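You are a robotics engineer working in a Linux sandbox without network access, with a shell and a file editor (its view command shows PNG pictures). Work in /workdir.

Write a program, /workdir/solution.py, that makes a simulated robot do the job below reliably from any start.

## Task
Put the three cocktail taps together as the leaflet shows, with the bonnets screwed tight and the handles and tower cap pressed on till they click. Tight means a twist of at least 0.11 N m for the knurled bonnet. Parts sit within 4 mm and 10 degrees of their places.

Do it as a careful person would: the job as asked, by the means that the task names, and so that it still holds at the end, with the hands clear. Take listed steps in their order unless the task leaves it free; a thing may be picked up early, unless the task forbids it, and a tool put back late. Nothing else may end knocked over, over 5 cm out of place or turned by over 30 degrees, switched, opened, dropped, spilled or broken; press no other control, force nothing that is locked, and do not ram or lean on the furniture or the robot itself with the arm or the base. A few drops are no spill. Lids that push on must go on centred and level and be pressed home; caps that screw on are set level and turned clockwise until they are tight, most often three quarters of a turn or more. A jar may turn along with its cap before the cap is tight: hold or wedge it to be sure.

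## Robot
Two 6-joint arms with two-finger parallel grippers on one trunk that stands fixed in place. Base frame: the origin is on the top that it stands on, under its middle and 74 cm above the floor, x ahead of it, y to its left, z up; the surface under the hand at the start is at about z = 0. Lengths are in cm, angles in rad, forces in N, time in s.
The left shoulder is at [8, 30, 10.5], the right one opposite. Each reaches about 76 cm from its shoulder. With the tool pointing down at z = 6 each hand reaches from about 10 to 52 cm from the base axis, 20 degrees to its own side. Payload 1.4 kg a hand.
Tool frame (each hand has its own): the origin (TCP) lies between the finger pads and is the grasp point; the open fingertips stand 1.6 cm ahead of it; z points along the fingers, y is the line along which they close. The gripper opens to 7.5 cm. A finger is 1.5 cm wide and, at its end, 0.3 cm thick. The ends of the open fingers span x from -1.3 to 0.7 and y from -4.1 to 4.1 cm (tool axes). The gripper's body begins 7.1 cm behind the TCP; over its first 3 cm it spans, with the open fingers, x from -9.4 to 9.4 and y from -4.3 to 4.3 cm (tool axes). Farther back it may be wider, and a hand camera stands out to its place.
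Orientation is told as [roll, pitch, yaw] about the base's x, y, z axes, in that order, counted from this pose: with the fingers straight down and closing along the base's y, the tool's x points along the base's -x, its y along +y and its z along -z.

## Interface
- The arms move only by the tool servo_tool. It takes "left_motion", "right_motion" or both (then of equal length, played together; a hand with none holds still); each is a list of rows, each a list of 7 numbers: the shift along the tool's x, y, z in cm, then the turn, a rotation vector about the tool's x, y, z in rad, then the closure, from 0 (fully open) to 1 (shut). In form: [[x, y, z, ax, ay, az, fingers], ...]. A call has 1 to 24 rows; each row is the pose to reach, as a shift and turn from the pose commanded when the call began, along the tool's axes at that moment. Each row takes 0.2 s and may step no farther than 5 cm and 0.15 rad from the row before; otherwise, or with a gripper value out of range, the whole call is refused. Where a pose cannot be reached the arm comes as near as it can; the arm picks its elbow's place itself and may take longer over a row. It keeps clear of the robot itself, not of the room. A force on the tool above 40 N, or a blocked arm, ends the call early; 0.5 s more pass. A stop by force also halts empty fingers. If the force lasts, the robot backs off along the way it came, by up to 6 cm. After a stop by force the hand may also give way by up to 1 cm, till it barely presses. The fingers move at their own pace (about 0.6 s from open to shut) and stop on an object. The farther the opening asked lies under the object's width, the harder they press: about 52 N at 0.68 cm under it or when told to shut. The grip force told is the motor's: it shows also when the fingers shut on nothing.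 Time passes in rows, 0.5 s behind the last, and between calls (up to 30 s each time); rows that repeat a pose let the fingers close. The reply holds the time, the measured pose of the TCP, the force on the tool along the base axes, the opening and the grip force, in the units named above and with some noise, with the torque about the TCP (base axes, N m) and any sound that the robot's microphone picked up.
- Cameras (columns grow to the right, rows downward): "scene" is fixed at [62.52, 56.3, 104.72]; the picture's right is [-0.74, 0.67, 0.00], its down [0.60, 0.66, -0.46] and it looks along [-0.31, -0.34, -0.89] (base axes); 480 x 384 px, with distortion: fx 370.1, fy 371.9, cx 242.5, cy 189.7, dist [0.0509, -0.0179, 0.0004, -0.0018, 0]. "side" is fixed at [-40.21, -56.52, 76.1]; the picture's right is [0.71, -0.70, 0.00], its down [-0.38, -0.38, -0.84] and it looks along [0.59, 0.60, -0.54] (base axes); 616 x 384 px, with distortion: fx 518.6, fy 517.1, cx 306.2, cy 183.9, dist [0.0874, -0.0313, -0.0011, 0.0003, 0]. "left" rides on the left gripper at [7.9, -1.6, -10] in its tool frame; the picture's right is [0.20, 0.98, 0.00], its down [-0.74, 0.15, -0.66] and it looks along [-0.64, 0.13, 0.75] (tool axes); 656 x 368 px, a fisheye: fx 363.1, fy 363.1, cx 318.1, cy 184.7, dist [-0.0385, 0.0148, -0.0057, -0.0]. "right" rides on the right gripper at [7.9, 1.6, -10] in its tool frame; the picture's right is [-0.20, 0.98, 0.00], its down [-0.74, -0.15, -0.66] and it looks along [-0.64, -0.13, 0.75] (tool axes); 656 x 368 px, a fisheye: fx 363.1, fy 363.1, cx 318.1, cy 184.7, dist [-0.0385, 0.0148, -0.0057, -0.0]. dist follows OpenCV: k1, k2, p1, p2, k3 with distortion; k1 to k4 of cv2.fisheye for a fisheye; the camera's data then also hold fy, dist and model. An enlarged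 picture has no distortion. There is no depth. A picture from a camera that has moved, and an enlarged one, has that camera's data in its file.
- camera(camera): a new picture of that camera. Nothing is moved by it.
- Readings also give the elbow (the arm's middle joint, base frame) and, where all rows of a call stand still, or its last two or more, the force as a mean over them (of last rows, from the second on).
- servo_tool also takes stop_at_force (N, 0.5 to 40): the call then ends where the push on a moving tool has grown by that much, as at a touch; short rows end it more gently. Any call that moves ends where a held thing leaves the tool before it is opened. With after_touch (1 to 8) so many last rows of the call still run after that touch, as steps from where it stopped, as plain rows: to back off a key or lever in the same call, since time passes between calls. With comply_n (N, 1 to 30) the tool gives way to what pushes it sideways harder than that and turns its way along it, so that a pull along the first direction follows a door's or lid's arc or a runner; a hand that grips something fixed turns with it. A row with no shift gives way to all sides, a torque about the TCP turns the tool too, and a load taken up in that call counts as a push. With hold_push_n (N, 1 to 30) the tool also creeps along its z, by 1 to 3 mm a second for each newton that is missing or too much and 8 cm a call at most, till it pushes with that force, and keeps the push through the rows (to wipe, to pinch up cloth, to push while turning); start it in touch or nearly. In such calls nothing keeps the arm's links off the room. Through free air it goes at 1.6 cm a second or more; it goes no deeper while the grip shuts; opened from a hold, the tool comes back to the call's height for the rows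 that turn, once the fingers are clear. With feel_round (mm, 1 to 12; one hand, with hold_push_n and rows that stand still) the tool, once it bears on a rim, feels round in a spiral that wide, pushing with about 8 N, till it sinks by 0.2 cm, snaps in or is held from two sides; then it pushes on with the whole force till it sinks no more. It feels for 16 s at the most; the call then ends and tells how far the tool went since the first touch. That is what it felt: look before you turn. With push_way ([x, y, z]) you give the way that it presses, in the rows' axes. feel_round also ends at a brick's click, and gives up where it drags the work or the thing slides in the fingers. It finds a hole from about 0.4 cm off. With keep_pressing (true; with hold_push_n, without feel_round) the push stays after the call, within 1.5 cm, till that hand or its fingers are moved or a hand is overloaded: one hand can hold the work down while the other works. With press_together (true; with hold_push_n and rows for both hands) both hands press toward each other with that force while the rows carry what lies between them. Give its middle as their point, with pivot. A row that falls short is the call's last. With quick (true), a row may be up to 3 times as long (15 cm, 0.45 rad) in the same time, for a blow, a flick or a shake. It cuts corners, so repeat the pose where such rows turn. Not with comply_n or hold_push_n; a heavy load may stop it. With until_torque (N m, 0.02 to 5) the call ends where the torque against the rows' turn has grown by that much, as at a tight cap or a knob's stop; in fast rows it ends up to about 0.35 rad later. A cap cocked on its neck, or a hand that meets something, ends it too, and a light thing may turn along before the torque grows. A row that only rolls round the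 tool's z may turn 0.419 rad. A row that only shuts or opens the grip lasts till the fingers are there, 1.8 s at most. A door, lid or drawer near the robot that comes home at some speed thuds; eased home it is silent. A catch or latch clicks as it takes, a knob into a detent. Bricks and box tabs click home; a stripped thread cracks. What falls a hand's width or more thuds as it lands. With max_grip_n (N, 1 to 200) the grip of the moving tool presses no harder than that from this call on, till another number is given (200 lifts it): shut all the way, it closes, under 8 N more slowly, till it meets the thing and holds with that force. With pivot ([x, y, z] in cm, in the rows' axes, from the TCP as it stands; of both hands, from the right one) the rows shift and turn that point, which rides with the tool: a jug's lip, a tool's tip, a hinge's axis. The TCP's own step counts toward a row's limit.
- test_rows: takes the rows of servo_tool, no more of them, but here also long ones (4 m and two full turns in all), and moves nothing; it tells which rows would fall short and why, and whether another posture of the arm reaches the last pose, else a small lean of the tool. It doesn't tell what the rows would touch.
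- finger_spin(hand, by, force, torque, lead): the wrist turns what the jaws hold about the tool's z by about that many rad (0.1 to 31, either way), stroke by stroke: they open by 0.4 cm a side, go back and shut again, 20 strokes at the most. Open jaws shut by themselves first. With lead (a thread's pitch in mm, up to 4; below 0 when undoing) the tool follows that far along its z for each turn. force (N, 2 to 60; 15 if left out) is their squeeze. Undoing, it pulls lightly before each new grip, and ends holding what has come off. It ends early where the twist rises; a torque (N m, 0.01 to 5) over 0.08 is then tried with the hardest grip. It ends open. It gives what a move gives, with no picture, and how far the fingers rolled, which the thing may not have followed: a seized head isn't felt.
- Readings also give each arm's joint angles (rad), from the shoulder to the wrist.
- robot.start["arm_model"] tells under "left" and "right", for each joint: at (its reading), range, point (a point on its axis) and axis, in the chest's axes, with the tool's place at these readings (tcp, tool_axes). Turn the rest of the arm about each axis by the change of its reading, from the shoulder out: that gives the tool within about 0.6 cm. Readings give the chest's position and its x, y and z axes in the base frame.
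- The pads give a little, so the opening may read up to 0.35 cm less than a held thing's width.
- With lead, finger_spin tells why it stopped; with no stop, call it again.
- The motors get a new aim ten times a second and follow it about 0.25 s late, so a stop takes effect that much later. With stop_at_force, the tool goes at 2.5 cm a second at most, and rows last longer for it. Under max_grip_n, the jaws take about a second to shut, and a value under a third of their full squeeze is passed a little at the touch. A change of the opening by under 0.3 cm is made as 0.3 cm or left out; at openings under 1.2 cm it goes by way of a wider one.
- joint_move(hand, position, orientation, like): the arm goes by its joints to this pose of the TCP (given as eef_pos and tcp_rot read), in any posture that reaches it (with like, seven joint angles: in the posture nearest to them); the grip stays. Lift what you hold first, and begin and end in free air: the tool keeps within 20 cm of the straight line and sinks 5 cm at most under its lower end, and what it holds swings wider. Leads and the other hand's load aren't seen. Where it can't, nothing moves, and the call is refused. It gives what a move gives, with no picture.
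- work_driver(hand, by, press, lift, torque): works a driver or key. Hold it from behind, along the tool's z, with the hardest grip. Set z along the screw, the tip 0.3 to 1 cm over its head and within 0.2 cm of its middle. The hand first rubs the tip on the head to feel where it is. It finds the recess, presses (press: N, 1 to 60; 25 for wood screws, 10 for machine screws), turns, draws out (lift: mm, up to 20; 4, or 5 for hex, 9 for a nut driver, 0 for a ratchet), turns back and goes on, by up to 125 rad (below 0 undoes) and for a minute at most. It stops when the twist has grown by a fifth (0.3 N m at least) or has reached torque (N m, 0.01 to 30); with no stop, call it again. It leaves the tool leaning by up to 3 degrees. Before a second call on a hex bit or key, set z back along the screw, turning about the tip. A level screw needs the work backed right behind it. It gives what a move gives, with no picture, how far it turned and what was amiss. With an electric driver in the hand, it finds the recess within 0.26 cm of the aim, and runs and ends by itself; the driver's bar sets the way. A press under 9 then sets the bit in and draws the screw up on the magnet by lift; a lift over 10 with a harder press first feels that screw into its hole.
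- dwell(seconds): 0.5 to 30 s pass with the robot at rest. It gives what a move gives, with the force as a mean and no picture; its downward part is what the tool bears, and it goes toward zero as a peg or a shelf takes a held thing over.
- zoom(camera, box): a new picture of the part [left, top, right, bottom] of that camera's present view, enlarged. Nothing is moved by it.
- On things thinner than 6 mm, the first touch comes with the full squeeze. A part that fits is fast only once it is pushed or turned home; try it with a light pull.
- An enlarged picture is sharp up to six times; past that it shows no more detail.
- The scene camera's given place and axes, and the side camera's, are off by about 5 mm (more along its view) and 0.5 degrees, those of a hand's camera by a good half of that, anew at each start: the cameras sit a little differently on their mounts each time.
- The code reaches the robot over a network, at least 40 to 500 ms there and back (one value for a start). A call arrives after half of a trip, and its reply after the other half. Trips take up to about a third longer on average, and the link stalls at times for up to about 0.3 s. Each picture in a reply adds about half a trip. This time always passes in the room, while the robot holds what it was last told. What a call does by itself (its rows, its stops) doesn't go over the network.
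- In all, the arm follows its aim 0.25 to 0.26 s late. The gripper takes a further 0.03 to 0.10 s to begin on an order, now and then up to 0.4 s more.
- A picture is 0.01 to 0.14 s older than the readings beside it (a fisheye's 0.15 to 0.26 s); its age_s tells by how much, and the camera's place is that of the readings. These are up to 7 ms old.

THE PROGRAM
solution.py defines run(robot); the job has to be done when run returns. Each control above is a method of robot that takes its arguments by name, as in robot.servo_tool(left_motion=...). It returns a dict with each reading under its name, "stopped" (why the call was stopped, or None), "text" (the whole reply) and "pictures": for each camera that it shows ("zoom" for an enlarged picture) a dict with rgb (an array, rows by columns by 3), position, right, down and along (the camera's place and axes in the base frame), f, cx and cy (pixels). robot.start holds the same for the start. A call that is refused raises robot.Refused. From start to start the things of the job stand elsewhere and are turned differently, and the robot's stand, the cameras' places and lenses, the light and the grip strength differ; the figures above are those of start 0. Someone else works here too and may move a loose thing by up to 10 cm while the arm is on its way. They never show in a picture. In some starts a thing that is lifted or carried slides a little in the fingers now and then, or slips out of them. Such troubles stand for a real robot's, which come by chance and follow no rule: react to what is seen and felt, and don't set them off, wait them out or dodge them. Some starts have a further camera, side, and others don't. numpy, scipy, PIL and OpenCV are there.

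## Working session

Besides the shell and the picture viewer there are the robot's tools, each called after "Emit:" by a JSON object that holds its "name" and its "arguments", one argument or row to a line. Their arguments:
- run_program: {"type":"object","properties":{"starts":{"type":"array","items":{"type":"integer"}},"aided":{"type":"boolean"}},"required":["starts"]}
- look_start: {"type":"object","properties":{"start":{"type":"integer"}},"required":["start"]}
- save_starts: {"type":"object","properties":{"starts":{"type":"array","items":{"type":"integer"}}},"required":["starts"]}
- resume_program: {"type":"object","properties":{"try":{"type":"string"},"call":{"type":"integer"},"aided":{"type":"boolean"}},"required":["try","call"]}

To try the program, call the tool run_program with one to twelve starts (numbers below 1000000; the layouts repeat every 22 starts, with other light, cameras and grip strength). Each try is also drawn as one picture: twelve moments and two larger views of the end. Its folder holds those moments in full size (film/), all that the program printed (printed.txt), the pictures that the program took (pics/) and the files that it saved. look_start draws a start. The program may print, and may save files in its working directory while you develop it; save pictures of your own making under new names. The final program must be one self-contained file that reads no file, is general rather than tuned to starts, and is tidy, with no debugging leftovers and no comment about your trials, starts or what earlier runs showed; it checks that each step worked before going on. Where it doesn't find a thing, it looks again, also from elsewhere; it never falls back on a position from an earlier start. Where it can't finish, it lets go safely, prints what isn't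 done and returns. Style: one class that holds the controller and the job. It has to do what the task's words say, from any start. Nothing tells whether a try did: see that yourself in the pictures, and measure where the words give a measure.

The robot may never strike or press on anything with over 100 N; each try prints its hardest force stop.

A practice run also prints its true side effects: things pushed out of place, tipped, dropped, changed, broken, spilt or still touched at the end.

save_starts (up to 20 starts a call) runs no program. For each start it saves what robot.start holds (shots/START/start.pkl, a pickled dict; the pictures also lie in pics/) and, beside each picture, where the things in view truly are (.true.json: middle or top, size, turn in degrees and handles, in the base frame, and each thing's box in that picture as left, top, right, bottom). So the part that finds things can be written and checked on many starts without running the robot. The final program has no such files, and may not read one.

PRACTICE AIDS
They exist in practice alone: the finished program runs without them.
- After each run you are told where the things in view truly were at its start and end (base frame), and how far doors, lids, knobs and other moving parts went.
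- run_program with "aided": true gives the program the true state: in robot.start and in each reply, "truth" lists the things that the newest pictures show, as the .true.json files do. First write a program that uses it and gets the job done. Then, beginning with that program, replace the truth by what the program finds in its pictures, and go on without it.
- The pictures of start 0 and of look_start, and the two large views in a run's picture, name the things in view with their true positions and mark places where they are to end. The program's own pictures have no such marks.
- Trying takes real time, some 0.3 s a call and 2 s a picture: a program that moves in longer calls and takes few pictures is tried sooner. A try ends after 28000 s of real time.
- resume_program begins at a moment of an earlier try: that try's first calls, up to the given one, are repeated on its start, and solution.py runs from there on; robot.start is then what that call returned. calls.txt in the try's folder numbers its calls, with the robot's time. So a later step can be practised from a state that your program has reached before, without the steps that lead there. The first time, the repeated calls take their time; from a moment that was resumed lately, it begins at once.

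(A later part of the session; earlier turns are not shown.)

```bash
cd /workdir; cat src/a_geom.py src/b_vision.py
```

```text
"""Assembles three cocktail taps on their tower, in the order of the leaflet.

Lengths are in cm, angles in rad unless a name says otherwise. Poses are 4 x 4 matrices.
The world frame stands on the table under the tower's column: x to the tower's back,
y to its left, z up. Things are found by fitting the edges of their shapes to pictures.
"""
from itertools import product
from types import SimpleNamespace as Record

import cv2
import numpy as np
from numpy.linalg import inv, norm
from scipy.optimize import least_squares
from scipy.spatial import ConvexHull
from scipy.spatial.distance import cdist
from scipy.spatial.transform import Rotation

X, Y, Z = np.eye(3)
DEG = np.pi / 180


# ---------------------------------------------------------------- poses

def shift(x=0.0, y=0.0, z=0.0):
    M = np.eye(4)
    M[:3, 3] = x, y, z
    return M


def turn(axis, angle):
    """Turn about coordinate axis 0, 1 or 2; the angle may be an array."""
    angle = np.asarray(angle, float)
    M = np.broadcast_to(np.eye(4), angle.shape + (4, 4)).copy()
    i, j = (axis + 1) % 3, (axis + 2) % 3
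    M[..., i, i] = M[..., j, j] = np.cos(angle)
    M[..., j, i] = np.sin(angle)
    M[..., i, j] = -np.sin(angle)
    return M


def twist(v):
    """Pose of a shift and a rotation vector."""
    M = shift(*v[:3])
    M[:3, :3] = cv2.Rodrigues(np.array(v[3:], float))[0]
    return M


def untwist(M):
    return np.concatenate([M[..., :3, 3], Rotation.from_matrix(M[..., :3, :3]).as_rotvec()], -1)


def apply(M, points):
    return np.asarray(points, float) @ M[:3, :3].T + M[:3, 3]


def heading(M):
    return np.arctan2(M[1, 0], M[0, 0])


def levelled(M, z):
    """The upright pose at height z that is nearest to M."""
    return shift(M[0, 3], M[1, 3], z) @ turn(2, heading(M))


def pointing(tilt, yaw):
    """Tool axes that point down and lean forward by tilt, facing yaw (both in degrees)."""
    return turn(2, np.multiply(yaw, DEG)) @ turn(1, np.pi - np.multiply(tilt, DEG))


def line(A, B, step=0.5, angle=0.04):
    """Poses on the straight way from A to B, both included."""
    v = untwist(inv(A) @ B)
    n = max(1, int(np.ceil(max(norm(v[:3]) / step, norm(v[3:]) / angle))))
    return np.array([A @ twist(v * k / n) for k in range(n + 1)])


# ---------------------------------------------------------------- arm

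SIDE = {"left": 1, "right": -1}
SHOULDER, UPPER_ARM, FOREARM, WRIST, TOOL = (2.0, 0.0, 10.5), 26.40, 25.22, 7.39, (4.35, 0.0, 16.67)
LIMITS = np.array([[-2.0, -1.535, 0.1, -1.29, -1.53, -2.055], [2.0, 2.05, 2.81, 1.775, 1.53, 2.055]])
LEVERS = np.array([45.0, 45.0, 35.0, 25.0, 20.0, 14.0])     # how far each joint's turn moves the hand
# An arm's flaws: shift and turn of its foot, offsets of joints two to six, sag of joints two to five per N m.
USUAL_FLAWS = np.r_[[0.0] * 11, 0.06 * DEG, 0.12 * DEG, 0.4 * DEG, 0.5 * DEG]
FLAW_SPREAD = np.r_[1.5, 1.5, 0.8, 0.015, 0.015, 0.05, [0.04] * 5, 0.05 * DEG, 0.08 * DEG, 0.2 * DEG, 0.3 * DEG]


def chain(q):
    """Frames of the six joints and the tool, in the arm's own frame, for joint angles q."""
    q = np.asarray(q)
    links = (np.eye(4), shift(*SHOULDER), shift(z=UPPER_ARM), shift(z=FOREARM), shift(z=WRIST), np.eye(4))
    frames = [np.eye(4)]
    for i, (link, axis) in enumerate(zip(links, (2, 1, 1, 1, 0, 2))):
        frames.append(frames[-1] @ link @ turn(axis, q[..., i]))
    return frames[1:] + [frames[-1] @ shift(*TOOL)]


def solve_joints(M):
    """Joint angles for tool poses in the arm's own frame; NaN where they are too far."""
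    R = M[..., :3, :3]
    wrist = M[..., :3, 3] - R @ TOOL
    swing = np.arctan2(wrist[..., 1], wrist[..., 0])
    R = turn(2, -swing)[..., :3, :3] @ R
    pitch = np.arctan2(-R[..., 0, 2], -R[..., 2, 2]) + np.pi
    r = np.hypot(wrist[..., 0], wrist[..., 1]) - SHOULDER[0] - WRIST * np.sin(pitch)
    z = wrist[..., 2] - SHOULDER[2] - WRIST * np.cos(pitch)
    c = (r * r + z * z - UPPER_ARM ** 2 - FOREARM ** 2) / (2 * UPPER_ARM * FOREARM)
    elbow = np.arccos(np.where(np.abs(c) <= 1, c, np.nan))
    lift = np.arctan2(r, z) - np.arctan2(FOREARM * np.sin(elbow), UPPER_ARM + FOREARM * np.cos(elbow))
    return np.stack([swing, lift, elbow, pitch - lift - elbow, -np.arcsin(np.clip(R[..., 1, 2], -1, 1)),
                     np.arctan2(R[..., 1, 0], R[..., 1, 1])], -1)


def gravity_torques(q):
    """What the links' weight asks of joints two to five (N m)."""
    F = chain(q)
    at = [f[..., :3, 3] for f in F]
    masses = ((1, (at[1] + at[2]) / 2, 1.3), (2, (at[2] + at[3]) / 2, 1.0), (3, at[4], 0.4),
              (4, (F[6] @ [-3.5, 0, -12, 1])[..., :3], 1.05))
    return np.stack([sum((F[i][..., :3, axis] * np.cross(c - at[i], -0.098 * m * Z)).sum(-1)
                         for j, c, m in masses if j >= i)
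                     for i, axis in ((1, 1), (2, 1), (3, 1), (4, 0))], -1)


def read_pose(reply, hand):
    """The tool's pose as read, in the arm's own frame."""
    M = shift(*(np.array(reply[hand + "_eef_pos"]) - [6, 30 * SIDE[hand], 0]))
    M[:3, :3] = Rotation.from_euler("xyz", reply[hand + "_tcp_rot"]).as_matrix() @ np.diag([-1.0, 1.0, -1.0])
    return M


def hand_balls(hand, width):
    """Balls (x, y, z, radius) in the tool frame that make up the gripper."""
    finger = [(x, y, z, r) for xs, y, z, r in (
        ((0.3, -0.45), 0.15, 1.4, 0.2), ((0.2, -0.5, -1.2), 0.22, 0.6, 0.3), ((0.1, -1, -2.1), 0.35, -0.7, 0.42),
        ((-0.1, -1.7, -3.3), 0.75, -2.2, 0.7), ((-0.4, -2.3, -4.4), 1.25, -3.8, 1.0),
        ((-0.6, -3.2, -6, -8.5), 1.4, -5.5, 1.2)) for x in xs]
    s = -SIDE[hand]
    return np.array([(x, k * (y + width / 2), z, r) for k in (1, -1) for x, y, z, r in finger]
                    + [(x, y, -7.4, 1.65) for x in (-8.4, -6.5, -4.5, -2.6, -0.7) for y in (-2.9, 0, 2.9)]
                    + [(-4.35, 0, z, 3.1) for z in (-10.5, -13, -15.5, -18)]
                    + [(x, s * x / 5, -12, 0.9) for x in (-0.5, 1.5, 3.5, 5.5)] + [(8.35, s * 1.6, -10.9, 1.7)])


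FINGER_BALLS = 36
LINK_BALLS = {1: [(0, 0, z, 4.0) for z in (16, 21, 26)],
              2: [(-2, 0, z, 4.5) for z in (4, 9, 14, 19)],
              3: [(0, 0, 0, 3.6), (-4.5, 0, 2.5, 3.0), (-6.0, 0, WRIST, 3.4)]}


# ---------------------------------------------------------------- convex solids, as rows (normal, offset)

def block(lo, hi):
    return np.c_[np.vstack([np.eye(3), -np.eye(3)]), np.r_[hi, -np.array(lo)]]


def cone(r0, z0, r1, z1, n=12):
    t = np.arange(n) * 2 * np.pi / n
    slope = (r1 - r0) / (z1 - z0)
    sides = np.c_[np.cos(t), np.sin(t), np.tile([-slope, r0 * np.cos(np.pi / n) - slope * z0], (n, 1))]
    return np.vstack([sides / np.hypot(1, slope), [0, 0, 1, z1], [0, 0, -1, -z0]])


def moved(M, solids):
    return [np.c_[S[:, :3] @ M[:3, :3].T, S[:, 3] + S[:, :3] @ M[:3, :3].T @ M[:3, 3]] for S in solids]


def rod(a, b, r, n=10):
    d = np.subtract(b, a)
    M = shift(*a) @ turn(2, np.arctan2(d[1], d[0])) @ turn(1, np.arccos(d[2] / norm(d)))
    return moved(M, [cone(r, 0, r, norm(d), n)])[0]


def distance(points, solids):
    """How far each point is from the nearest solid, or a little less."""
    S = np.vstack(solids)
    first = np.cumsum([0] + [len(s) for s in solids[:-1]])
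    return np.maximum.reduceat(points @ S[:, :3].T - S[:, 3], first, 1).min(1)


def hidden(points, eye, solids, slack=0.04):
    """Which points lie behind a solid, seen from eye."""
    if not solids:
        return np.zeros(len(points), bool)
    S = np.vstack(solids)
    first = np.cumsum([0] + [len(s) for s in solids[:-1]])
    along = (eye - points) @ S[:, :3].T
    t = (S[:, 3] - slack - points @ S[:, :3].T) / np.where(np.abs(along) < 1e-9, 1e-9, along)
    enter = np.maximum.reduceat(np.where(along < -1e-9, t, 0), first, 1)
    leave = np.minimum.reduceat(np.where(along >= -1e-9, t, 1), first, 1)
    return (np.maximum(enter, 0) < np.minimum(leave, 1)).any(1)


# ---------------------------------------------------------------- shapes and their edges

def shape(solids=(), lines=(), rings=(), cones=(), paint=()):
    """lines: (a, b); rings: (middle, axis, r); cones, seen by their outline: (a, b, ra, rb);
    paint: (colour, point)."""
    return Record(solids=list(solids), lines=list(lines), rings=list(rings), cones=list(cones), paint=list(paint))


def joined(*parts):
    """One shape of several (pose, shape)."""
    whole = shape()
    for M, s in parts:
        whole.solids += moved(M, s.solids)
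        whole.lines += [apply(M, ends) for ends in s.lines]
        whole.rings += [(apply(M, c), M[:3, :3] @ axis, r) for c, axis, r in s.rings]
        whole.cones += [(apply(M, a), apply(M, b), ra, rb) for a, b, ra, rb in s.cones]
        whole.paint += [(colour, apply(M, p)) for colour, p in s.paint]
    return whole


def lathe(profile, rims=(), paint=()):
    """A shape turned about z from its profile of (r, z), with sharp edges at the rims."""
    steps = [(a, b) for a, b in zip(profile, profile[1:]) if b[1] > a[1]]
    return shape(solids=[cone(*a, *b) for a, b in steps], rings=[(Z * z, Z, r) for r, z in rims],
                 cones=[(Z * a[1], Z * b[1], a[0], b[0]) for a, b in steps], paint=paint)


def frame(x0, x1, y0, y1, z):
    corners = [(x0, y0, z), (x1, y0, z), (x1, y1, z), (x0, y1, z)]
    return list(zip(corners, corners[1:] + corners[:1]))


def rounded(lo, hi, r):
    """A block with rounded edges."""
    B = block(lo, hi)
    bevels = [np.r_[B[i, :3] + B[j, :3], B[i, 3] + B[j, 3] - 0.6 * r] * 0.5 ** 0.5
              for i in range(6) for j in range(i) if i % 3 != j % 3]
    corners = list(product(*zip(np.add(lo, r), np.subtract(hi, r))))
    return shape(solids=[np.vstack([B] + bevels)],
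                 cones=[(a, b, r, r) for a, b in product(corners, corners)
                        if a < b and np.not_equal(a, b).sum() == 1])


def edges(s, eye, step):
    """Points along the shape's edges and outlines as seen from eye, and their directions."""
    lines = np.reshape(s.lines, (-1, 2, 3))
    if s.cones:
        a, b, ra, rb = (np.array(v, float).reshape(len(v), -1) for v in zip(*s.cones))
        length = norm(b - a, axis=1, keepdims=True)
        d = (b - a) / length
        height = ((eye - a) * d).sum(1, keepdims=True)
        u = eye - a - height * d
        far = norm(u, axis=1, keepdims=True) + 1e-9
        c = (ra + (rb - ra) * height / length) / far
        for k in (1, -1):
            w = (c * u + k * np.sqrt(np.maximum(1 - c * c, 0)) * np.cross(d, u)) / far
            lines = np.vstack([lines, np.stack([a + ra * w, b + rb * w], 1)[np.abs(c[:, 0]) < 0.98]])

    def spread(lengths):
        n = np.maximum(np.round(lengths / step), 1).astype(int)
        i = np.repeat(np.arange(len(n)), n)
        return i, ((np.arange(len(i)) - (np.cumsum(n) - n)[i] + 0.5) / n[i])[:, None]

    d = lines[:, 1] - lines[:, 0]
    i, t = spread(norm(d, axis=1))
    points, ways = lines[i, 0] + t * d[i], d[i]
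    if s.rings:
        middle, axis, r = (np.array(v, float) for v in zip(*s.rings))
        u = np.cross(axis, Y)
        u *= (r / norm(u, axis=1))[:, None]
        v = np.cross(axis, u)
        i, t = spread(2 * np.pi * r)
        c, n = np.cos(2 * np.pi * t), np.sin(2 * np.pi * t)
        points, ways = np.vstack([points, middle[i] + c * u[i] + n * v[i]]), np.vstack([ways, c * v[i] - n * u[i]])
    return points, ways / norm(ways, axis=1, keepdims=True)


# ---------------------------------------------------------------- pictures

def make_view(picture):
    """A pinhole picture with the camera's pose in the base frame."""
    C = shift(*picture["position"])
    C[:3, :3] = Rotation.from_matrix(np.array([picture[k] for k in ("right", "down", "along")]).T).as_matrix()
    rgb = cv2.GaussianBlur(np.ascontiguousarray(picture["rgb"]).astype(np.float32), (0, 0), 0.6)
    return Record(rgb=rgb, tone=np.sqrt(rgb + 4), f=picture["f"], middle=np.array([picture["cx"], picture["cy"]]),
                  size=np.array(rgb.shape[1::-1]), pose=C, screens=[], maps={})


def project(view, points):
    return view.middle + view.f * points[..., :2] / np.maximum(points[..., 2:], 1e-3)


def outline(s, M, view, spacing, clip=True):
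    """The shape's edge points that show in the view: in its own frame, in the camera's,
    in pixels, and their normals in the picture."""
    N = inv(view.pose) @ M
    eye = inv(N)[:3, 3]
    P, D = edges(s, eye, spacing * norm(eye) / view.f)
    Q = apply(N, P)
    uv = project(view, Q)
    ok = Q[:, 2] > 2
    if clip:
        ok &= ((uv > 3) & (uv < view.size - 4)).all(1)
    ok[ok] = ~hidden(P[ok], eye, s.solids + moved(inv(M), view.screens))
    tangent = project(view, Q[ok] + 0.01 * D[ok] @ N[:3, :3].T) - uv[ok]
    tangent /= norm(tangent, axis=1, keepdims=True) + 1e-12
    return P[ok], Q[ok], uv[ok], tangent[:, ::-1] * [1, -1]


def edge_peaks(view, uv, normal, reach):
    """Offsets along the normals at which the picture has edges, and their weights."""
    k = np.arange(-reach - 1, reach + 1.01, 0.5)
    across = uv[:, None] + k[None, :, None] * normal[:, None]
    profile = 0
    for t in range(-2, 3):
        at = (across + t * (normal[:, ::-1] * [1, -1])[:, None]).astype(np.float32)
        profile = profile + cv2.remap(view.tone, at, None, cv2.INTER_LINEAR, borderMode=cv2.BORDER_REPLICATE) / 5
    slope = norm(profile[:, 2:] - profile[:, :-2], axis=2)
    a, b, c = slope[:, :-2], slope[:, 1:-1], slope[:, 2:]
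    peak = (b > a) & (b >= c) & (b > 0.12)
    offset = k[2:-2] + 0.25 * (a - c) / np.where(peak, a - 2 * b + c, -1e9)
    return offset, np.where(peak, b * b / (b * b + 0.25), 0)


def fit(s, M, views, spread, widths=(6, 3, 1.5, 0.8), pivot=np.eye(4)):
    """Moves a shape from pose M till its edges lie on those of the pictures. spread tells how far
    it may shift and turn about the pivot. Gives the pose, the share of the edges that was
    found, and how firmly the pictures fix the pose (an information matrix)."""
    prior = np.diag(np.square(2.0 / np.array(spread)))
    origin = inv(M @ pivot)
    for width in widths:
        rows = []
        for view in views:
            P, Q, uv, normal = outline(s, M, view, 5)
            if len(P):
                g = view.f / Q[:, 2:] * np.c_[normal, -(normal * Q[:, :2]).sum(1) / Q[:, 2]]
                g = g @ (inv(view.pose) @ M @ pivot)[:3, :3]
                rows.append((np.c_[g, np.cross(apply(inv(pivot), P), g)],
                             *edge_peaks(view, uv, normal, int(3 * width + 2))))
        if sum(len(r[0]) for r in rows) < 12:
            return Record(pose=M, match=0.0, info=np.zeros((6, 6)), count=0)
        J, offset, weight = (np.vstack(v) for v in zip(*rows))
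        so_far, x = untwist(origin @ M @ pivot), np.zeros(6)
        for _ in range(8):
            near = weight * np.exp(-0.5 * ((offset - (J @ x)[:, None]) / width) ** 2)
            total = near.sum(1)
            found = total / (total + 0.15)
            info = J.T @ (J * found[:, None])
            x = np.linalg.solve(info + prior * width,
                                J.T @ ((near * offset).sum(1) / (total + 0.15)) - width * prior @ so_far)
        M = M @ pivot @ twist(x) @ inv(pivot)
    return Record(pose=M, match=found.mean(), info=info / 4, count=len(found))


def edge_maps(view, radius):
    """For eight directions, how much more than usual an edge runs that way within radius of each pixel."""
    if "edges" not in view.maps:
        gx, gy = (cv2.Sobel(view.tone, -1, *d) / 8 for d in ((1, 0), (0, 1)))
        xx, xy, yy = (cv2.GaussianBlur(v.sum(2), (0, 0), 1) for v in (gx * gx, gx * gy, gy * gy))
        across = [xx * np.cos(a) ** 2 + xy * np.sin(2 * a) + yy * np.sin(a) ** 2 for a in np.arange(8) * np.pi / 8]
        view.maps["edges"] = [np.maximum(v - 4 * (xx + yy - v), 0) / (xx + yy + 0.12) for v in across]
    if radius not in view.maps:
        disc = cv2.getStructuringElement(cv2.MORPH_ELLIPSE, (2 * radius + 1,) * 2)
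        maps = np.array([cv2.GaussianBlur(cv2.dilate(m, disc), (0, 0), 0.5 * radius + 0.3)
                         for m in view.maps["edges"]])
        usual = cv2.blur(maps.mean(0), (8 * radius + 9,) * 2)
        view.maps[radius] = np.pad(maps - usual, ((0, 0), (1, 1), (1, 1))).astype(np.float16)
    return view.maps[radius]


def colour_map(view, colour):
    """How much each pixel looks like the colour, from 0 to 1."""
    if "hues" not in view.maps:
        rgb = view.rgb + 6
        light = rgb.sum(2)
        grey = np.median((rgb / light[..., None])[::4, ::4].reshape(-1, 3), 0)
        r, g, b = np.moveaxis(rgb / np.clip(grey, (0.32, 0.32, 0.26), (0.41, 0.345, 0.35)), 2, 0)
        small = cv2.resize(light / 3, None, fx=0.125, fy=0.125, interpolation=cv2.INTER_AREA)
        around = cv2.resize(cv2.medianBlur(small.clip(0, 255).astype(np.uint8), 41), light.shape[::-1]) + 1.0
        view.maps["hues"] = (r - b) / (r + b), (r - g) / (r + g), light / 3 / around
    if colour not in view.maps:
        warm, red, bright = view.maps["hues"]

        def rise(v, lo, hi):
            return np.clip((v - lo) / (hi - lo), 0, 1)

        view.maps[colour] = np.pad({
            "brass": lambda: rise(warm, 0.12, 0.3) * rise(red, 0.24, 0.16) * rise(red, -0.04, 0.02),
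            "wood": lambda: rise(warm, 0.08, 0.18) * rise(red, 0.02, 0.07) * rise(red, 0.3, 0.22),
            "red": lambda: rise(red, 0.3, 0.4),
            "orange": lambda: rise(warm, 0.3, 0.45) * rise(red, 0.1, 0.16) * rise(red, 0.4, 0.32),
            "green": lambda: rise(red, -0.12, -0.22),
            "dark": lambda: rise(bright, 0.85, 0.6) * rise(warm, 0.25, 0.15),
            "white": lambda: rise(bright, 1.15, 1.4) * rise(warm, 0.2, 0.1)}[colour](), 1)
    return view.maps[colour]


def pixels(view, points, offsets):
    """Rows and columns, in a map with a border, of camera points shifted by each of the offsets."""
    uv = project(view, points + (offsets @ view.pose[:3, :3])[:, None])
    uv = np.clip(uv + 1.5, 0, view.size + 1).astype(int)
    return uv[..., 1], uv[..., 0]


def painted(s, M, view, offsets=np.zeros((1, 3))):
    """How well the picture has the shape's colours at pose M shifted by each of the offsets."""
    if not s.paint:
        return np.zeros(len(offsets))
    colours, P = (np.array(v) for v in zip(*s.paint))
    N = inv(view.pose) @ M
    shown = ~hidden(P, inv(N)[:3, 3], s.solids + moved(inv(M), view.screens), 0.25)
    kinds = set(colours[shown])
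    return sum((colour_map(view, c)[pixels(view, apply(N, P[shown & (colours == c)]), offsets)].mean(1)
                for c in kinds), np.zeros(len(offsets))) / max(len(kinds), 1)


def scores(s, M, views, offsets, step):
    """How well the shape fits the pictures at pose M shifted by each of the offsets, which lie step apart."""
    total = np.zeros(len(offsets))
    for view in views:
        P, Q, _, normal = outline(s, M, view, 5, clip=False)
        if len(P) < 6:
            continue
        few = slice(None, None, 1 + len(P) // 200)
        radius = int(2 ** np.clip(np.round(np.log2(0.5 * step * view.f / norm(Q.mean(0)))), 0, 4))
        way = np.round(np.arctan2(normal[few, 1], normal[few, 0]) / (np.pi / 8)).astype(int) % 8
        total += edge_maps(view, radius)[(way, *pixels(view, Q[few], offsets))].mean(1, dtype=np.float32)
        total += 0.3 * painted(s, M, view, offsets)
    return total


def square(half, step):
    steps = np.arange(-round(half / step), round(half / step) + 1) * step
    return np.array([(x, y, 0.0) for x in steps for y in steps])


def search(s, poses, views, half, step, count=1, apart=3.0):
    """The best places of a shape, shifted level by up to half from any of the poses: (score, pose)."""
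    offsets = square(half, step)
    table = np.array([scores(s, M, views, offsets, step) for M in poses])
    places = np.array([M[:3, 3] + offsets for M in poses])
    found = []
    for _ in range(count):
        i, j = np.unravel_index(table.argmax(), table.shape)
        found.append((table[i, j], shift(*offsets[j]) @ poses[i]))
        table[norm(places - places[i, j], axis=2) < apart] = -9
    return found
```

```bash
cd /workdir; cat src/c_shapes.py; cat params.json; cat src/d_motion.py
```

```text
# ---------------------------------------------------------------- the things

def fingers(width):
    """The gripper's fingers in the tool frame."""
    tip, corner = ($t0x, 0, $t0z), ($b0x, 0, $b0z)
    back = [($a0x, $a0y, $a0z), ($a1x, $a1y, $a1z), ($a2x, $a2y, $a2z)]
    slant = [($b1x, $b1y, $b1z), ($b2x, $b2y, $b2z)]
    pieces = ([tip, corner, *back[:2], slant[0], (0.45, 0, -0.7), (-0.6, 0.15, 1.5), (-2.4, 0.05, -0.6)],
              [*back[1:], slant[1], (0.45, 0, -0.7), (-2.4, 0.05, -0.6), (0.4, 0.4, -6), (0.4, 2.4, -6),
               (-7, 0.6, -6), (-7, 2.3, -6)])
    finger = shape(solids=[ConvexHull(p).equations * [1, 1, 1, -1] for p in pieces],
                   lines=[(tip, corner), (tip, back[0]), back[:2], back[1:], slant])
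    hand = joined(*[(np.diag([1, k, 1, 1]) @ shift(y=width / 2), finger) for k in (1, -1)])
    hand.solids.append(block((-9.7, -6.3, -12), (1.1, 6.3, -6.0)))
    return hand


TAPS = (7.8, 0.0, -7.8)
NECK_X, NECK_Z, SLOT_X, SLOT_Z, COLUMN_Z, SEAT_X, PLATE_Z = $fx, 19.4, $sx, $sz, $colz, $seatx, 0.6
BADGES = ("red", "orange", "green")
RACK_ROW = {"green": 7.0, "red": 0.0, "orange": -7.0}


def tower_shape():
    top = [(-4.8, y, 18.5) for y in (-9.8, -5.5, -2.5, 2.5, 5.5, 9.8)]
    sides = [(x, y, 16.6) for x in (-6.6, -3.0) for y in (-10, -5, -3, 3, 5, 10)]
    column = [(2.6 * np.cos(a), 2.6 * np.sin(a), z) for a in np.arange(6) * 60 * DEG for z in (4, 10)]
    body = shape(
        solids=[cone($cr, 0, $cr, COLUMN_Z, 20), block((-3.2, -1.6, 15), (-1, 1.6, 18.4))],
        lines=frame(SEAT_X - $seata, SEAT_X + $seata, -$seatb, $seatb, $seatz),
        rings=[(Z * COLUMN_Z, Z, $cr), (Z * COLUMN_Z, Z, $cri), (Z * $footz, Z, $fr)]
        + [((x, y, PLATE_Z), Z, 0.48) for x in ($wx0, $wx1) for y in ($wy, -$wy)],
        cones=[(Z * 2, Z * 19.9, $cr, $cr)],
        paint=[("brass", p) for p in top + sides + column]
        + [("dark", (x, y, PLATE_Z)) for x in (-15, -9, 1) for y in (-10, -5, 5, 10)])
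    tap = shape(
        solids=[block((SLOT_X - $sw, -$sl, 18), (SLOT_X + $sw, $sl, SLOT_Z)),
                rod((NECK_X, 0, 16.5), (NECK_X, 0, NECK_Z), $fro, 12), rod((-6.5, 0, 16.4), (-11.4, 0, 16.4), 1.2),
                rod((-6.5, 0, 16.4), (-7.7, 0, 16.4), 1.6), rod((-11.2, 0, 16.4), (-12.5, 0, 15.3), 0.9, 6),
                rod((-12.6, 0, 15.6), (-13.07, 0, 12.3), 0.55, 8)],
        lines=frame(SLOT_X - $hw, SLOT_X + $hw, -$hl, $hl, SLOT_Z)
        + frame(SLOT_X - $sw, SLOT_X + $sw, -$sl, $sl, SLOT_Z),
        rings=[((NECK_X, 0, NECK_Z), Z, r) for r in ($fro, $fri)],
        cones=[((NECK_X, 0, 17.7), (NECK_X, 0, NECK_Z - 0.1), $fro, $fro),
               (($sp0x, 0, 14.4), ($sp1x, 0, 12.6), $sp0r, $sp0r)])
    bar = rounded(($bx0, -$by, $bz0), ($bx1, $by, $bz1), $br)
    plate = rounded(($px0, -$py, $pz0), ($px1, $py, PLATE_Z), $pr)
    return joined(*[(np.eye(4), s) for s in (body, bar, plate)], *[(shift(y=y), tap) for y in TAPS])


def badge_shape(colour):
    disc = lathe([($dr, -$dt), ($dr, $dt)], [($dr, -$dt), ($dr, $dt)],
                 [(colour, (x, y, z)) for x, y in ((1.5, 0), (-1.5, 0), (1.2, 1.2), (-1.2, -1.2)) for z in (0.4, -0.4)])
    tab = shape(solids=[block((-0.25, -$tabw, 0), (0.25, $tabw, 1.7))],
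                lines=[((x, y, 0.2), (x, y, 1.6)) for x in (-0.25, 0.25) for y in (-$tabw, $tabw)]
                + frame(-$tabt, $tabt, -$tabb, $tabb, $tabz))
    return joined((shift(z=$dz) @ turn(1, np.pi / 2), disc), (np.eye(4), tab))


def rack_shape():
    board = shape(solids=[block((-$rx0, -$ry, 0), ($rx1, $ry, 1.4))],
                  lines=frame(-$rx0, $rx1, -$ry, $ry, 1.4) + frame(-$rx2, $rx3, -$ry2, $ry2, 0),
                  paint=[("wood", (x, y, 1.4)) for x in (-6, -2.7, 2.7, 6) for y in (-9.5, -3.5, 3.5, 9.5)])
    holder = shape(solids=[block((-0.75, -1.45, 1.4), (0.75, 1.45, $holdz))])
    return joined((np.eye(4), board), *[(shift(y=y), holder) for y in RACK_ROW.values()])


def tray_shape():
    a, b, h = $traya, $trayb, 2.2
    walls = [block((-a, -b, 0), (a, b, 0.1))] + [block((x - 0.06, -b, 0), (x + 0.06, b, h)) for x in (a, -a)] \
        + [block((-a, y - 0.06, 0), (a, y + 0.06, h)) for y in (b, -b)]
    rim = [((x, 0.6 - b, h), (x, b - 0.6, h)) for x in (a, -a)] + [((0.6 - a, y, h), (a - 0.6, y, h)) for y in (b, -b)]
    return shape(solids=walls, lines=rim + frame(-$trayc, $trayc, -$trayd, $trayd, $trayz))


def grate_shape():
    a, b, h = $ga, $gb, 1.8
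    bars = shape(solids=[block((-a, -b, 1.1), (a, b, h))]
                 + [block((x - 0.15, -b, 0), (x + 0.15, b, h)) for x in (a - 0.15, 0.15 - a)],
                 lines=frame(-a, a, -b, b, $gh) + [((x, -b, 0), (x, b, 0)) for x in (a, -a)],
                 paint=[("dark", (x, y, h)) for x in (-3, 0, 3) for y in np.linspace(-10.5, 10.5, 8)])
    tab = rounded((-$gta, -$gtb, 1.8), ($gta, $gtb, $gtz), 0.15)
    return joined((np.eye(4), bars), (shift(y=$gty), tab), (shift(y=-$gty), tab))


SHAPES = {
    "tower": tower_shape(), "rack": rack_shape(), "tray": tray_shape(), "grate": grate_shape(),
    **{colour: badge_shape(colour) for colour in BADGES},
    "cap": lathe([($c0r, 0), ($c0r, $c0z), ($c1r, $c0z), ($c1r, $c1z), ($c2r, $c2z), (0.5, $c3z)],
                 [($c0r, 0), ($c1r, $c0z), ($c1r, $c1z)],
                 [("brass", (x, y, 2.7)) for x in (-1.2, 1.2) for y in (-1.2, 1.2)]),
    "lever": lathe([($l0r, 0), ($l1r, $l1z), ($l1r, $l2z), ($l2r, $l3z), ($l2r, $l4z), ($l3r, 4.6)],
                   [($l0r, 0), ($l2r, $l4z), ($l3r, 4.6)]),
    "bush": lathe([($ur, 0), ($ur, $uz), ($ur2, 1.0)], [($ur, $uz0), ($ur, $uz), ($uh, 1.0)],
                  [("white", (x, y, 1.0)) for x in (-0.5, 0.5) for y in (-0.5, 0.5)]),
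    "bonnet": lathe([($nr, 0), ($nr, $nz), ($nr2, 2.2)], [($nr, $nz0), ($nr, $nz), ($nr2, 2.2), ($nh, 2.2)]),
    "handle": lathe([($h0r, 0), ($h0r, $h0z), ($h1r, $h0z), ($h2r, $h2z), ($h3r, $h3z), ($h4r, $h4z), ($h5r, 8.2)],
                    [($h0r, 0), ($h0r, $h0z), ($h5r, 8.2)]),
}
BOUNDS = {kind: np.percentile(edges(s, 50 * X, 0.5)[0], (0, 100), axis=0) + [[-0.5], [0.5]] for kind, s in SHAPES.items()}
TABLE = np.array([[-38.0, -52.0], [33.0, 58.0]])       # the top about the tower; walls stand behind and to the left
{"t0x": 0.5417, "t0z": 1.5317999999999998, "b0x": -0.633, "b0z": 1.4764, "a0x": 0.5823999999999999, "a0y": 0.2748, "a0z": 1.6021999999999998, "a1x": 0.5969, "a1y": 0.7706, "a1z": -1.1898, "a2x": 0.6053, "a2y": 2.0352, "a2z": -4.2201, "b1x": -1.2809, "b1y": -0.0145, "b1z": 0.6727000000000001, "b2x": -4.2947, "b2y": 0.1674, "b2z": -2.7293000000000003, "sp": 7.8, "fx": -10.027, "fz": 19.4, "fro": 0.999, "fri": 0.667, "sx": -4.795, "sz": 19.999, "sw": 0.685, "sl": 1.381, "hw": 0.272, "hl": 0.916, "colz": 19.965, "cr": 2.577, "cri": 2.218, "bx0": -6.561, "bx1": -3.041, "by": 10.753, "bz0": 14.701, "bz1": 18.513, "br": 0.414, "px0": -17.2755, "px1": 3.7035, "py": 13.5372, "pz": 0.372, "wx0": -4.7223, "wx1": 2.1508, "wy": 11.5453, "wz": 0.6, "wr": 0.48, "fr": 3.4433, "footz": 1.0556, "az": 16.4, "ar": 1.1, "seatx": -12.1, "seata": 4.68, "seatb": 12.1867, "seatz": 1.2237, "sp0x": -12.6455, "sp1x": -13.0275, "sp0r": 0.507, "sp1r": 0.4601, "dr": 2.4938, "dt": 0.3093, "dz": 4.0188, "tabw": 0.88, "tabt": 0.2, "tabb": 0.8, "tabz": 0, "rx0": 7.5, "rx1": 7.5, "ry": 10.5, "rx2": 7.5, "rx3": 7.5, "ry2": 10.5, "holdz": 2.7, "traya": 4.5, "trayb": 12, "trayc": 4.3, "trayd": 11.8, "trayz": 0.15, "ga": 4.05, "gb": 11.5, "gh": 1.8, "gta": 1.3, "gtb": 0.6, "gtz": 3.2, "gty":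 10.8, "c0r": 2.2231, "c0z": 0.8469, "c1r": 2.7, "c1z": 1.9551, "c2r": 1.7979, "c2z": 2.5909, "c3z": 2.9, "l0r": 0.55, "l1r": 0.6549, "l1z": 0.1, "l2z": 1.1886, "l2r": 0.4032, "l3z": 1.5549, "l4z": 4.4844, "l3r": 0.2769, "ur": 0.95, "uz": 0.95, "ur2": 0.9, "uz0": 0.06, "uh": 0.4407, "nr": 1.45, "nz": 1.7136, "nr2": 1.106, "nz0": 0.05, "nh": 0.4676, "h0r": 0.8549, "h0z": 1.7273, "h1r": 0.7077, "h2r": 1.0058, "h2z": 4, "h3r": 1.1773, "h3z": 5.0971, "h4r": 1.1892, "h4z": 7.3394, "h5r": 0.8545, "pz0": 0, "pr": 0.2599}

class Setback(Exception):
    """A step did not go as planned and has to be tried anew."""


class TapAssembly:
    """The controller of the two arms and the job."""

    def __init__(self, robot):
        self.robot = robot
        self.reply = robot.start
        self.random = np.random.default_rng(0)
        self.sounds = []
        self.stand = np.eye(4)      # the robot's base frame in the world
        self.things = []
        self.room = []
        self.arms = []
        for hand in SIDE:
            arm = Record(hand=hand, lens=robot.start["pictures"][hand], width=7.5, squeeze=None, held=None,
                         flaws=USUAL_FLAWS, sights=[])
            arm.aim = arm.read = read_pose(robot.start, hand)       # as commanded and as read
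            arm.eye = arm.camera = inv(self.footing(arm) @ arm.read) @ make_view(arm.lens).pose     # true and as told
            self.arms.append(arm)

    # ------------------------------------------------------------ where the arms truly are

    @staticmethod
    def footing(arm):
        return shift(6, 30 * SIDE[arm.hand])

    def foot(self, arm, flaws):
        return self.stand @ self.footing(arm) @ twist(flaws[:6])

    @staticmethod
    def bend(q, flaws):
        """How far the joints truly stand from their readings: offsets, and sag under the links' weight."""
        return np.r_[0, flaws[6:11]] + gravity_torques(q) @ (np.eye(4, 6, 1) * flaws[11:, None])

    def frames(self, arm, q, flaws=None):
        flaws = arm.flaws if flaws is None else flaws
        foot = self.foot(arm, flaws)
        return [foot @ F for F in chain(q + self.bend(q, flaws))]

    @staticmethod
    def joints(arm):
        return solve_joints(arm.read)

    def tool(self, arm):
        return self.frames(arm, self.joints(arm))[6]

    def joints_for(self, arm, poses):
        """The readings at which the tool truly stands at these poses."""
        true = q = solve_joints(inv(self.foot(arm, arm.flaws)) @ poses)
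        for _ in range(2):
            q = true - self.bend(q, arm.flaws)
        return q

    def learn(self, arm, view, seen, truly, doubt):
        """Refits the arm's flaws, given that a thing that truly stands at a pose, within doubt, was seen."""
        cover = inv(seen.info + np.diag([0.01] * 3 + [1.0] * 3)) + np.diag(np.square(doubt))
        arm.sights.append((view.joints, inv(self.frames(arm, view.joints)[6]) @ seen.pose, inv(truly),
                           inv(np.linalg.cholesky(cover))))
        q, in_tool, back, weight = (np.array(v) for v in zip(*arm.sights))

        def misfit(flaws):
            off = weight @ untwist(back @ self.frames(arm, q, flaws)[6] @ in_tool)[..., None]
            return np.r_[off.ravel(), (flaws - USUAL_FLAWS) / FLAW_SPREAD]

        arm.flaws = least_squares(misfit, arm.flaws, x_scale=FLAW_SPREAD, loss="soft_l1", f_scale=2, max_nfev=20).x

    # ------------------------------------------------------------ keeping clear

    def balls(self, arm, q, width, load=None):
        """Middles (posture, ball, xyz) and radii of the balls that make up an arm and its load."""
        F = self.frames(arm, q)
        groups = [(6, hand_balls(arm.hand, width))] + [(i, np.array(b)) for i, b in LINK_BALLS.items()]
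        if load is not None:
            points = apply(load.grip, edges(SHAPES[load.kind], 50 * X, 1.3)[0])
            groups.append((6, np.c_[points, np.full(len(points), 0.1)]))
        middles = [b[:, :3] @ np.swapaxes(F[i][:, :3, :3], 1, 2) + F[i][:, None, :3, 3] for i, b in groups]
        return np.concatenate(middles, 1), np.concatenate([b[:, 3] for _, b in groups])

    def clearance(self, arm, q, width, load=None, but=(), finesse=1.0, alone=False):
        """The least gap between the arm and anything else in each posture, joint limits included.
        The fingers' gap counts finesse times."""
        gap = np.nan_to_num(150 * np.minimum(q - LIMITS[0], LIMITS[1] - q).min(1), nan=-9.0)
        ok = gap > 0
        if not ok.any():
            return gap
        middles, radii = self.balls(arm, q[ok], width, load)
        far = middles[..., 2].copy()
        for S in self.room:
            far = np.minimum(far, (middles @ S[:, :3].T - S[:, 3]).max(2))
        for thing in self.things:
            if thing is arm.held or any(thing is b for b in but):
                continue
            local = apply(inv(thing.pose), middles)
            lo, hi = BOUNDS[thing.kind]
            near = np.maximum(lo - local, local - hi).max(2) < radii + 3
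            if near.any():
                far[near] = np.minimum(far[near], distance(local[near], SHAPES[thing.kind].solids))
        for other in self.arms:
            if other is not arm and not alone:
                their, sizes = self.balls(other, self.joints(other)[None], other.width, other.held)
                near = np.maximum(their[0].min(0) - middles, middles - their[0].max(0)).max(2) < 12
                far[near] = np.minimum(far[near], (cdist(middles[near], their[0]) - sizes - 2).min(1, initial=99))
        far -= radii
        far[:, :FINGER_BALLS] *= finesse
        upper = np.flatnonzero(radii == LINK_BALLS[1][0][3])
        hand = middles[:, FINGER_BALLS:upper[0], None] - middles[:, None, upper]
        own = (norm(hand, axis=3) - radii[FINGER_BALLS:upper[0], None] - radii[upper]).min((1, 2))
        gap[ok] = np.minimum(np.minimum(gap[ok], far.min(1)), own)
        return gap

    def route(self, arm, start, goal):
        """Postures between which the arm goes freely from start to goal."""
        ends = np.array([start, goal])
        slack = self.clearance(arm, ends, arm.width, arm.held) - 0.15

        def furthest(a, b):
            q = np.linspace(a, b, 2 + int(norm((b - a) * LEVERS) / 1.5))
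            away = norm((q[:, None] - ends) * LEVERS, axis=2)
            blocked = self.clearance(arm, q, arm.width, arm.held) < np.minimum((slack + 0.12 * away).min(1), 2.2)
            return (q[max(blocked.argmax() - 2, 0)], False) if blocked.any() else (b, True)

        def grow(tree, target):
            i = norm((np.array([node[-1] for node in tree]) - target) * LEVERS, axis=1).argmin()
            q, there = furthest(tree[i][-1], target)
            tree.append(tree[i] + [q])
            return there

        if furthest(start, goal)[1]:
            return [start, goal]
        trees = [[start]], [[goal]]
        for n in range(900):
            ours, theirs = trees[n % 2], trees[1 - n % 2]
            middle = start + self.random.random() * (goal - start)
            grow(ours, np.clip(middle + self.random.normal(size=6) * min(0.2 + n / 200, 0.9), *LIMITS))
            if grow(theirs, ours[-1][-1]):
                break
        else:
            raise Setback("no free way for the %s arm" % arm.hand)
        path = trees[0][-1] + trees[1][-1][-2::-1]
        for _ in range(2):
            dense = [q for a, b in zip(path, path[1:]) for q in np.linspace(a, b, 3, endpoint=False)] + [path[-1]]
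            path, i = [dense[0]], 0
            while i < len(dense) - 1:
                i = next((j for j in range(len(dense) - 1, i + 1, -1) if furthest(dense[i], dense[j])[1]), i + 1)
                path.append(dense[i])
            path.reverse()
        return path

    # ------------------------------------------------------------ moving

    def call(self, name, **arguments):
        reply = getattr(self.robot, name)(**arguments)
        if "t" in reply:
            self.reply = reply
            for arm in self.arms:
                arm.read = read_pose(reply, arm.hand)
        self.sounds += [str(v) for k, v in reply.items() if "sound" in k or "hear" in k]
        return reply

    def play(self, arm, poses, **options):
        """Sends poses in the arm's own frame as rows. Gives why the arm stopped short, if it did."""
        closure = 1 - (arm.width if arm.squeeze is None else arm.squeeze) / 7.5
        for i in range(0, len(poses), 22):
            rows = [[*map(float, untwist(inv(arm.aim) @ P)), float(closure)] for P in poses[i:i + 22]]
            reply = self.call("servo_tool", **{arm.hand + "_motion": rows}, **options)
            arm.aim = poses[i:i + 22][-1]
            stop = reply["stopped"] or next((k for k in reply if "out of reach" in k), None)
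            if stop:
                arm.aim = arm.read
                return stop
        return None

    def travel(self, arm, goal):
        """Goes to a posture by a free way."""
        path = self.route(arm, self.joints(arm), goal)
        self.swing(arm, path)

    def swing(self, arm, path):
        q = np.vstack([np.linspace(a, b, 2 + int(norm((b - a) * LEVERS) / 0.3)) for a, b in zip(path, path[1:])])
        poses = chain(q)[6]
        steps = untwist(inv(poses[:-1]) @ poses[1:])
        way = np.r_[0, np.maximum(norm(steps[:, :3], axis=1) / 3.0, norm(steps[:, 3:], axis=1) / 0.11).cumsum()]
        marks = np.linspace(0, way[-1], 2 + int(way[-1]))[1:]
        rows = list(poses[np.searchsorted(way, marks - 1e-9)])
        stop = self.play(arm, rows + rows[-1:] * 2)
        if stop:
            raise Setback("the %s arm stopped on its way: %s" % (arm.hand, stop))

    def slide(self, arm, goal, step=1.0, rest=2, **options):
        """Moves the tool straight to a pose in the world. Gives why it stopped short, if it did."""
        q = self.joints_for(arm, goal)
        if not ((q > LIMITS[0] - 0.005) & (q < LIMITS[1] + 0.005)).all():
            raise Setback("a pose is out of the %s arm's reach" % arm.hand)
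        rows = list(line(arm.aim, chain(q)[6], step, 0.06)[1:])
        return self.play(arm, rows + rows[-1:] * rest, **options)

    def open_to(self, arm, width):
        if arm.squeeze is not None or abs(width - arm.width) > 0.05:
            arm.width, arm.squeeze = width, None
            self.play(arm, [arm.aim] * 2)
```

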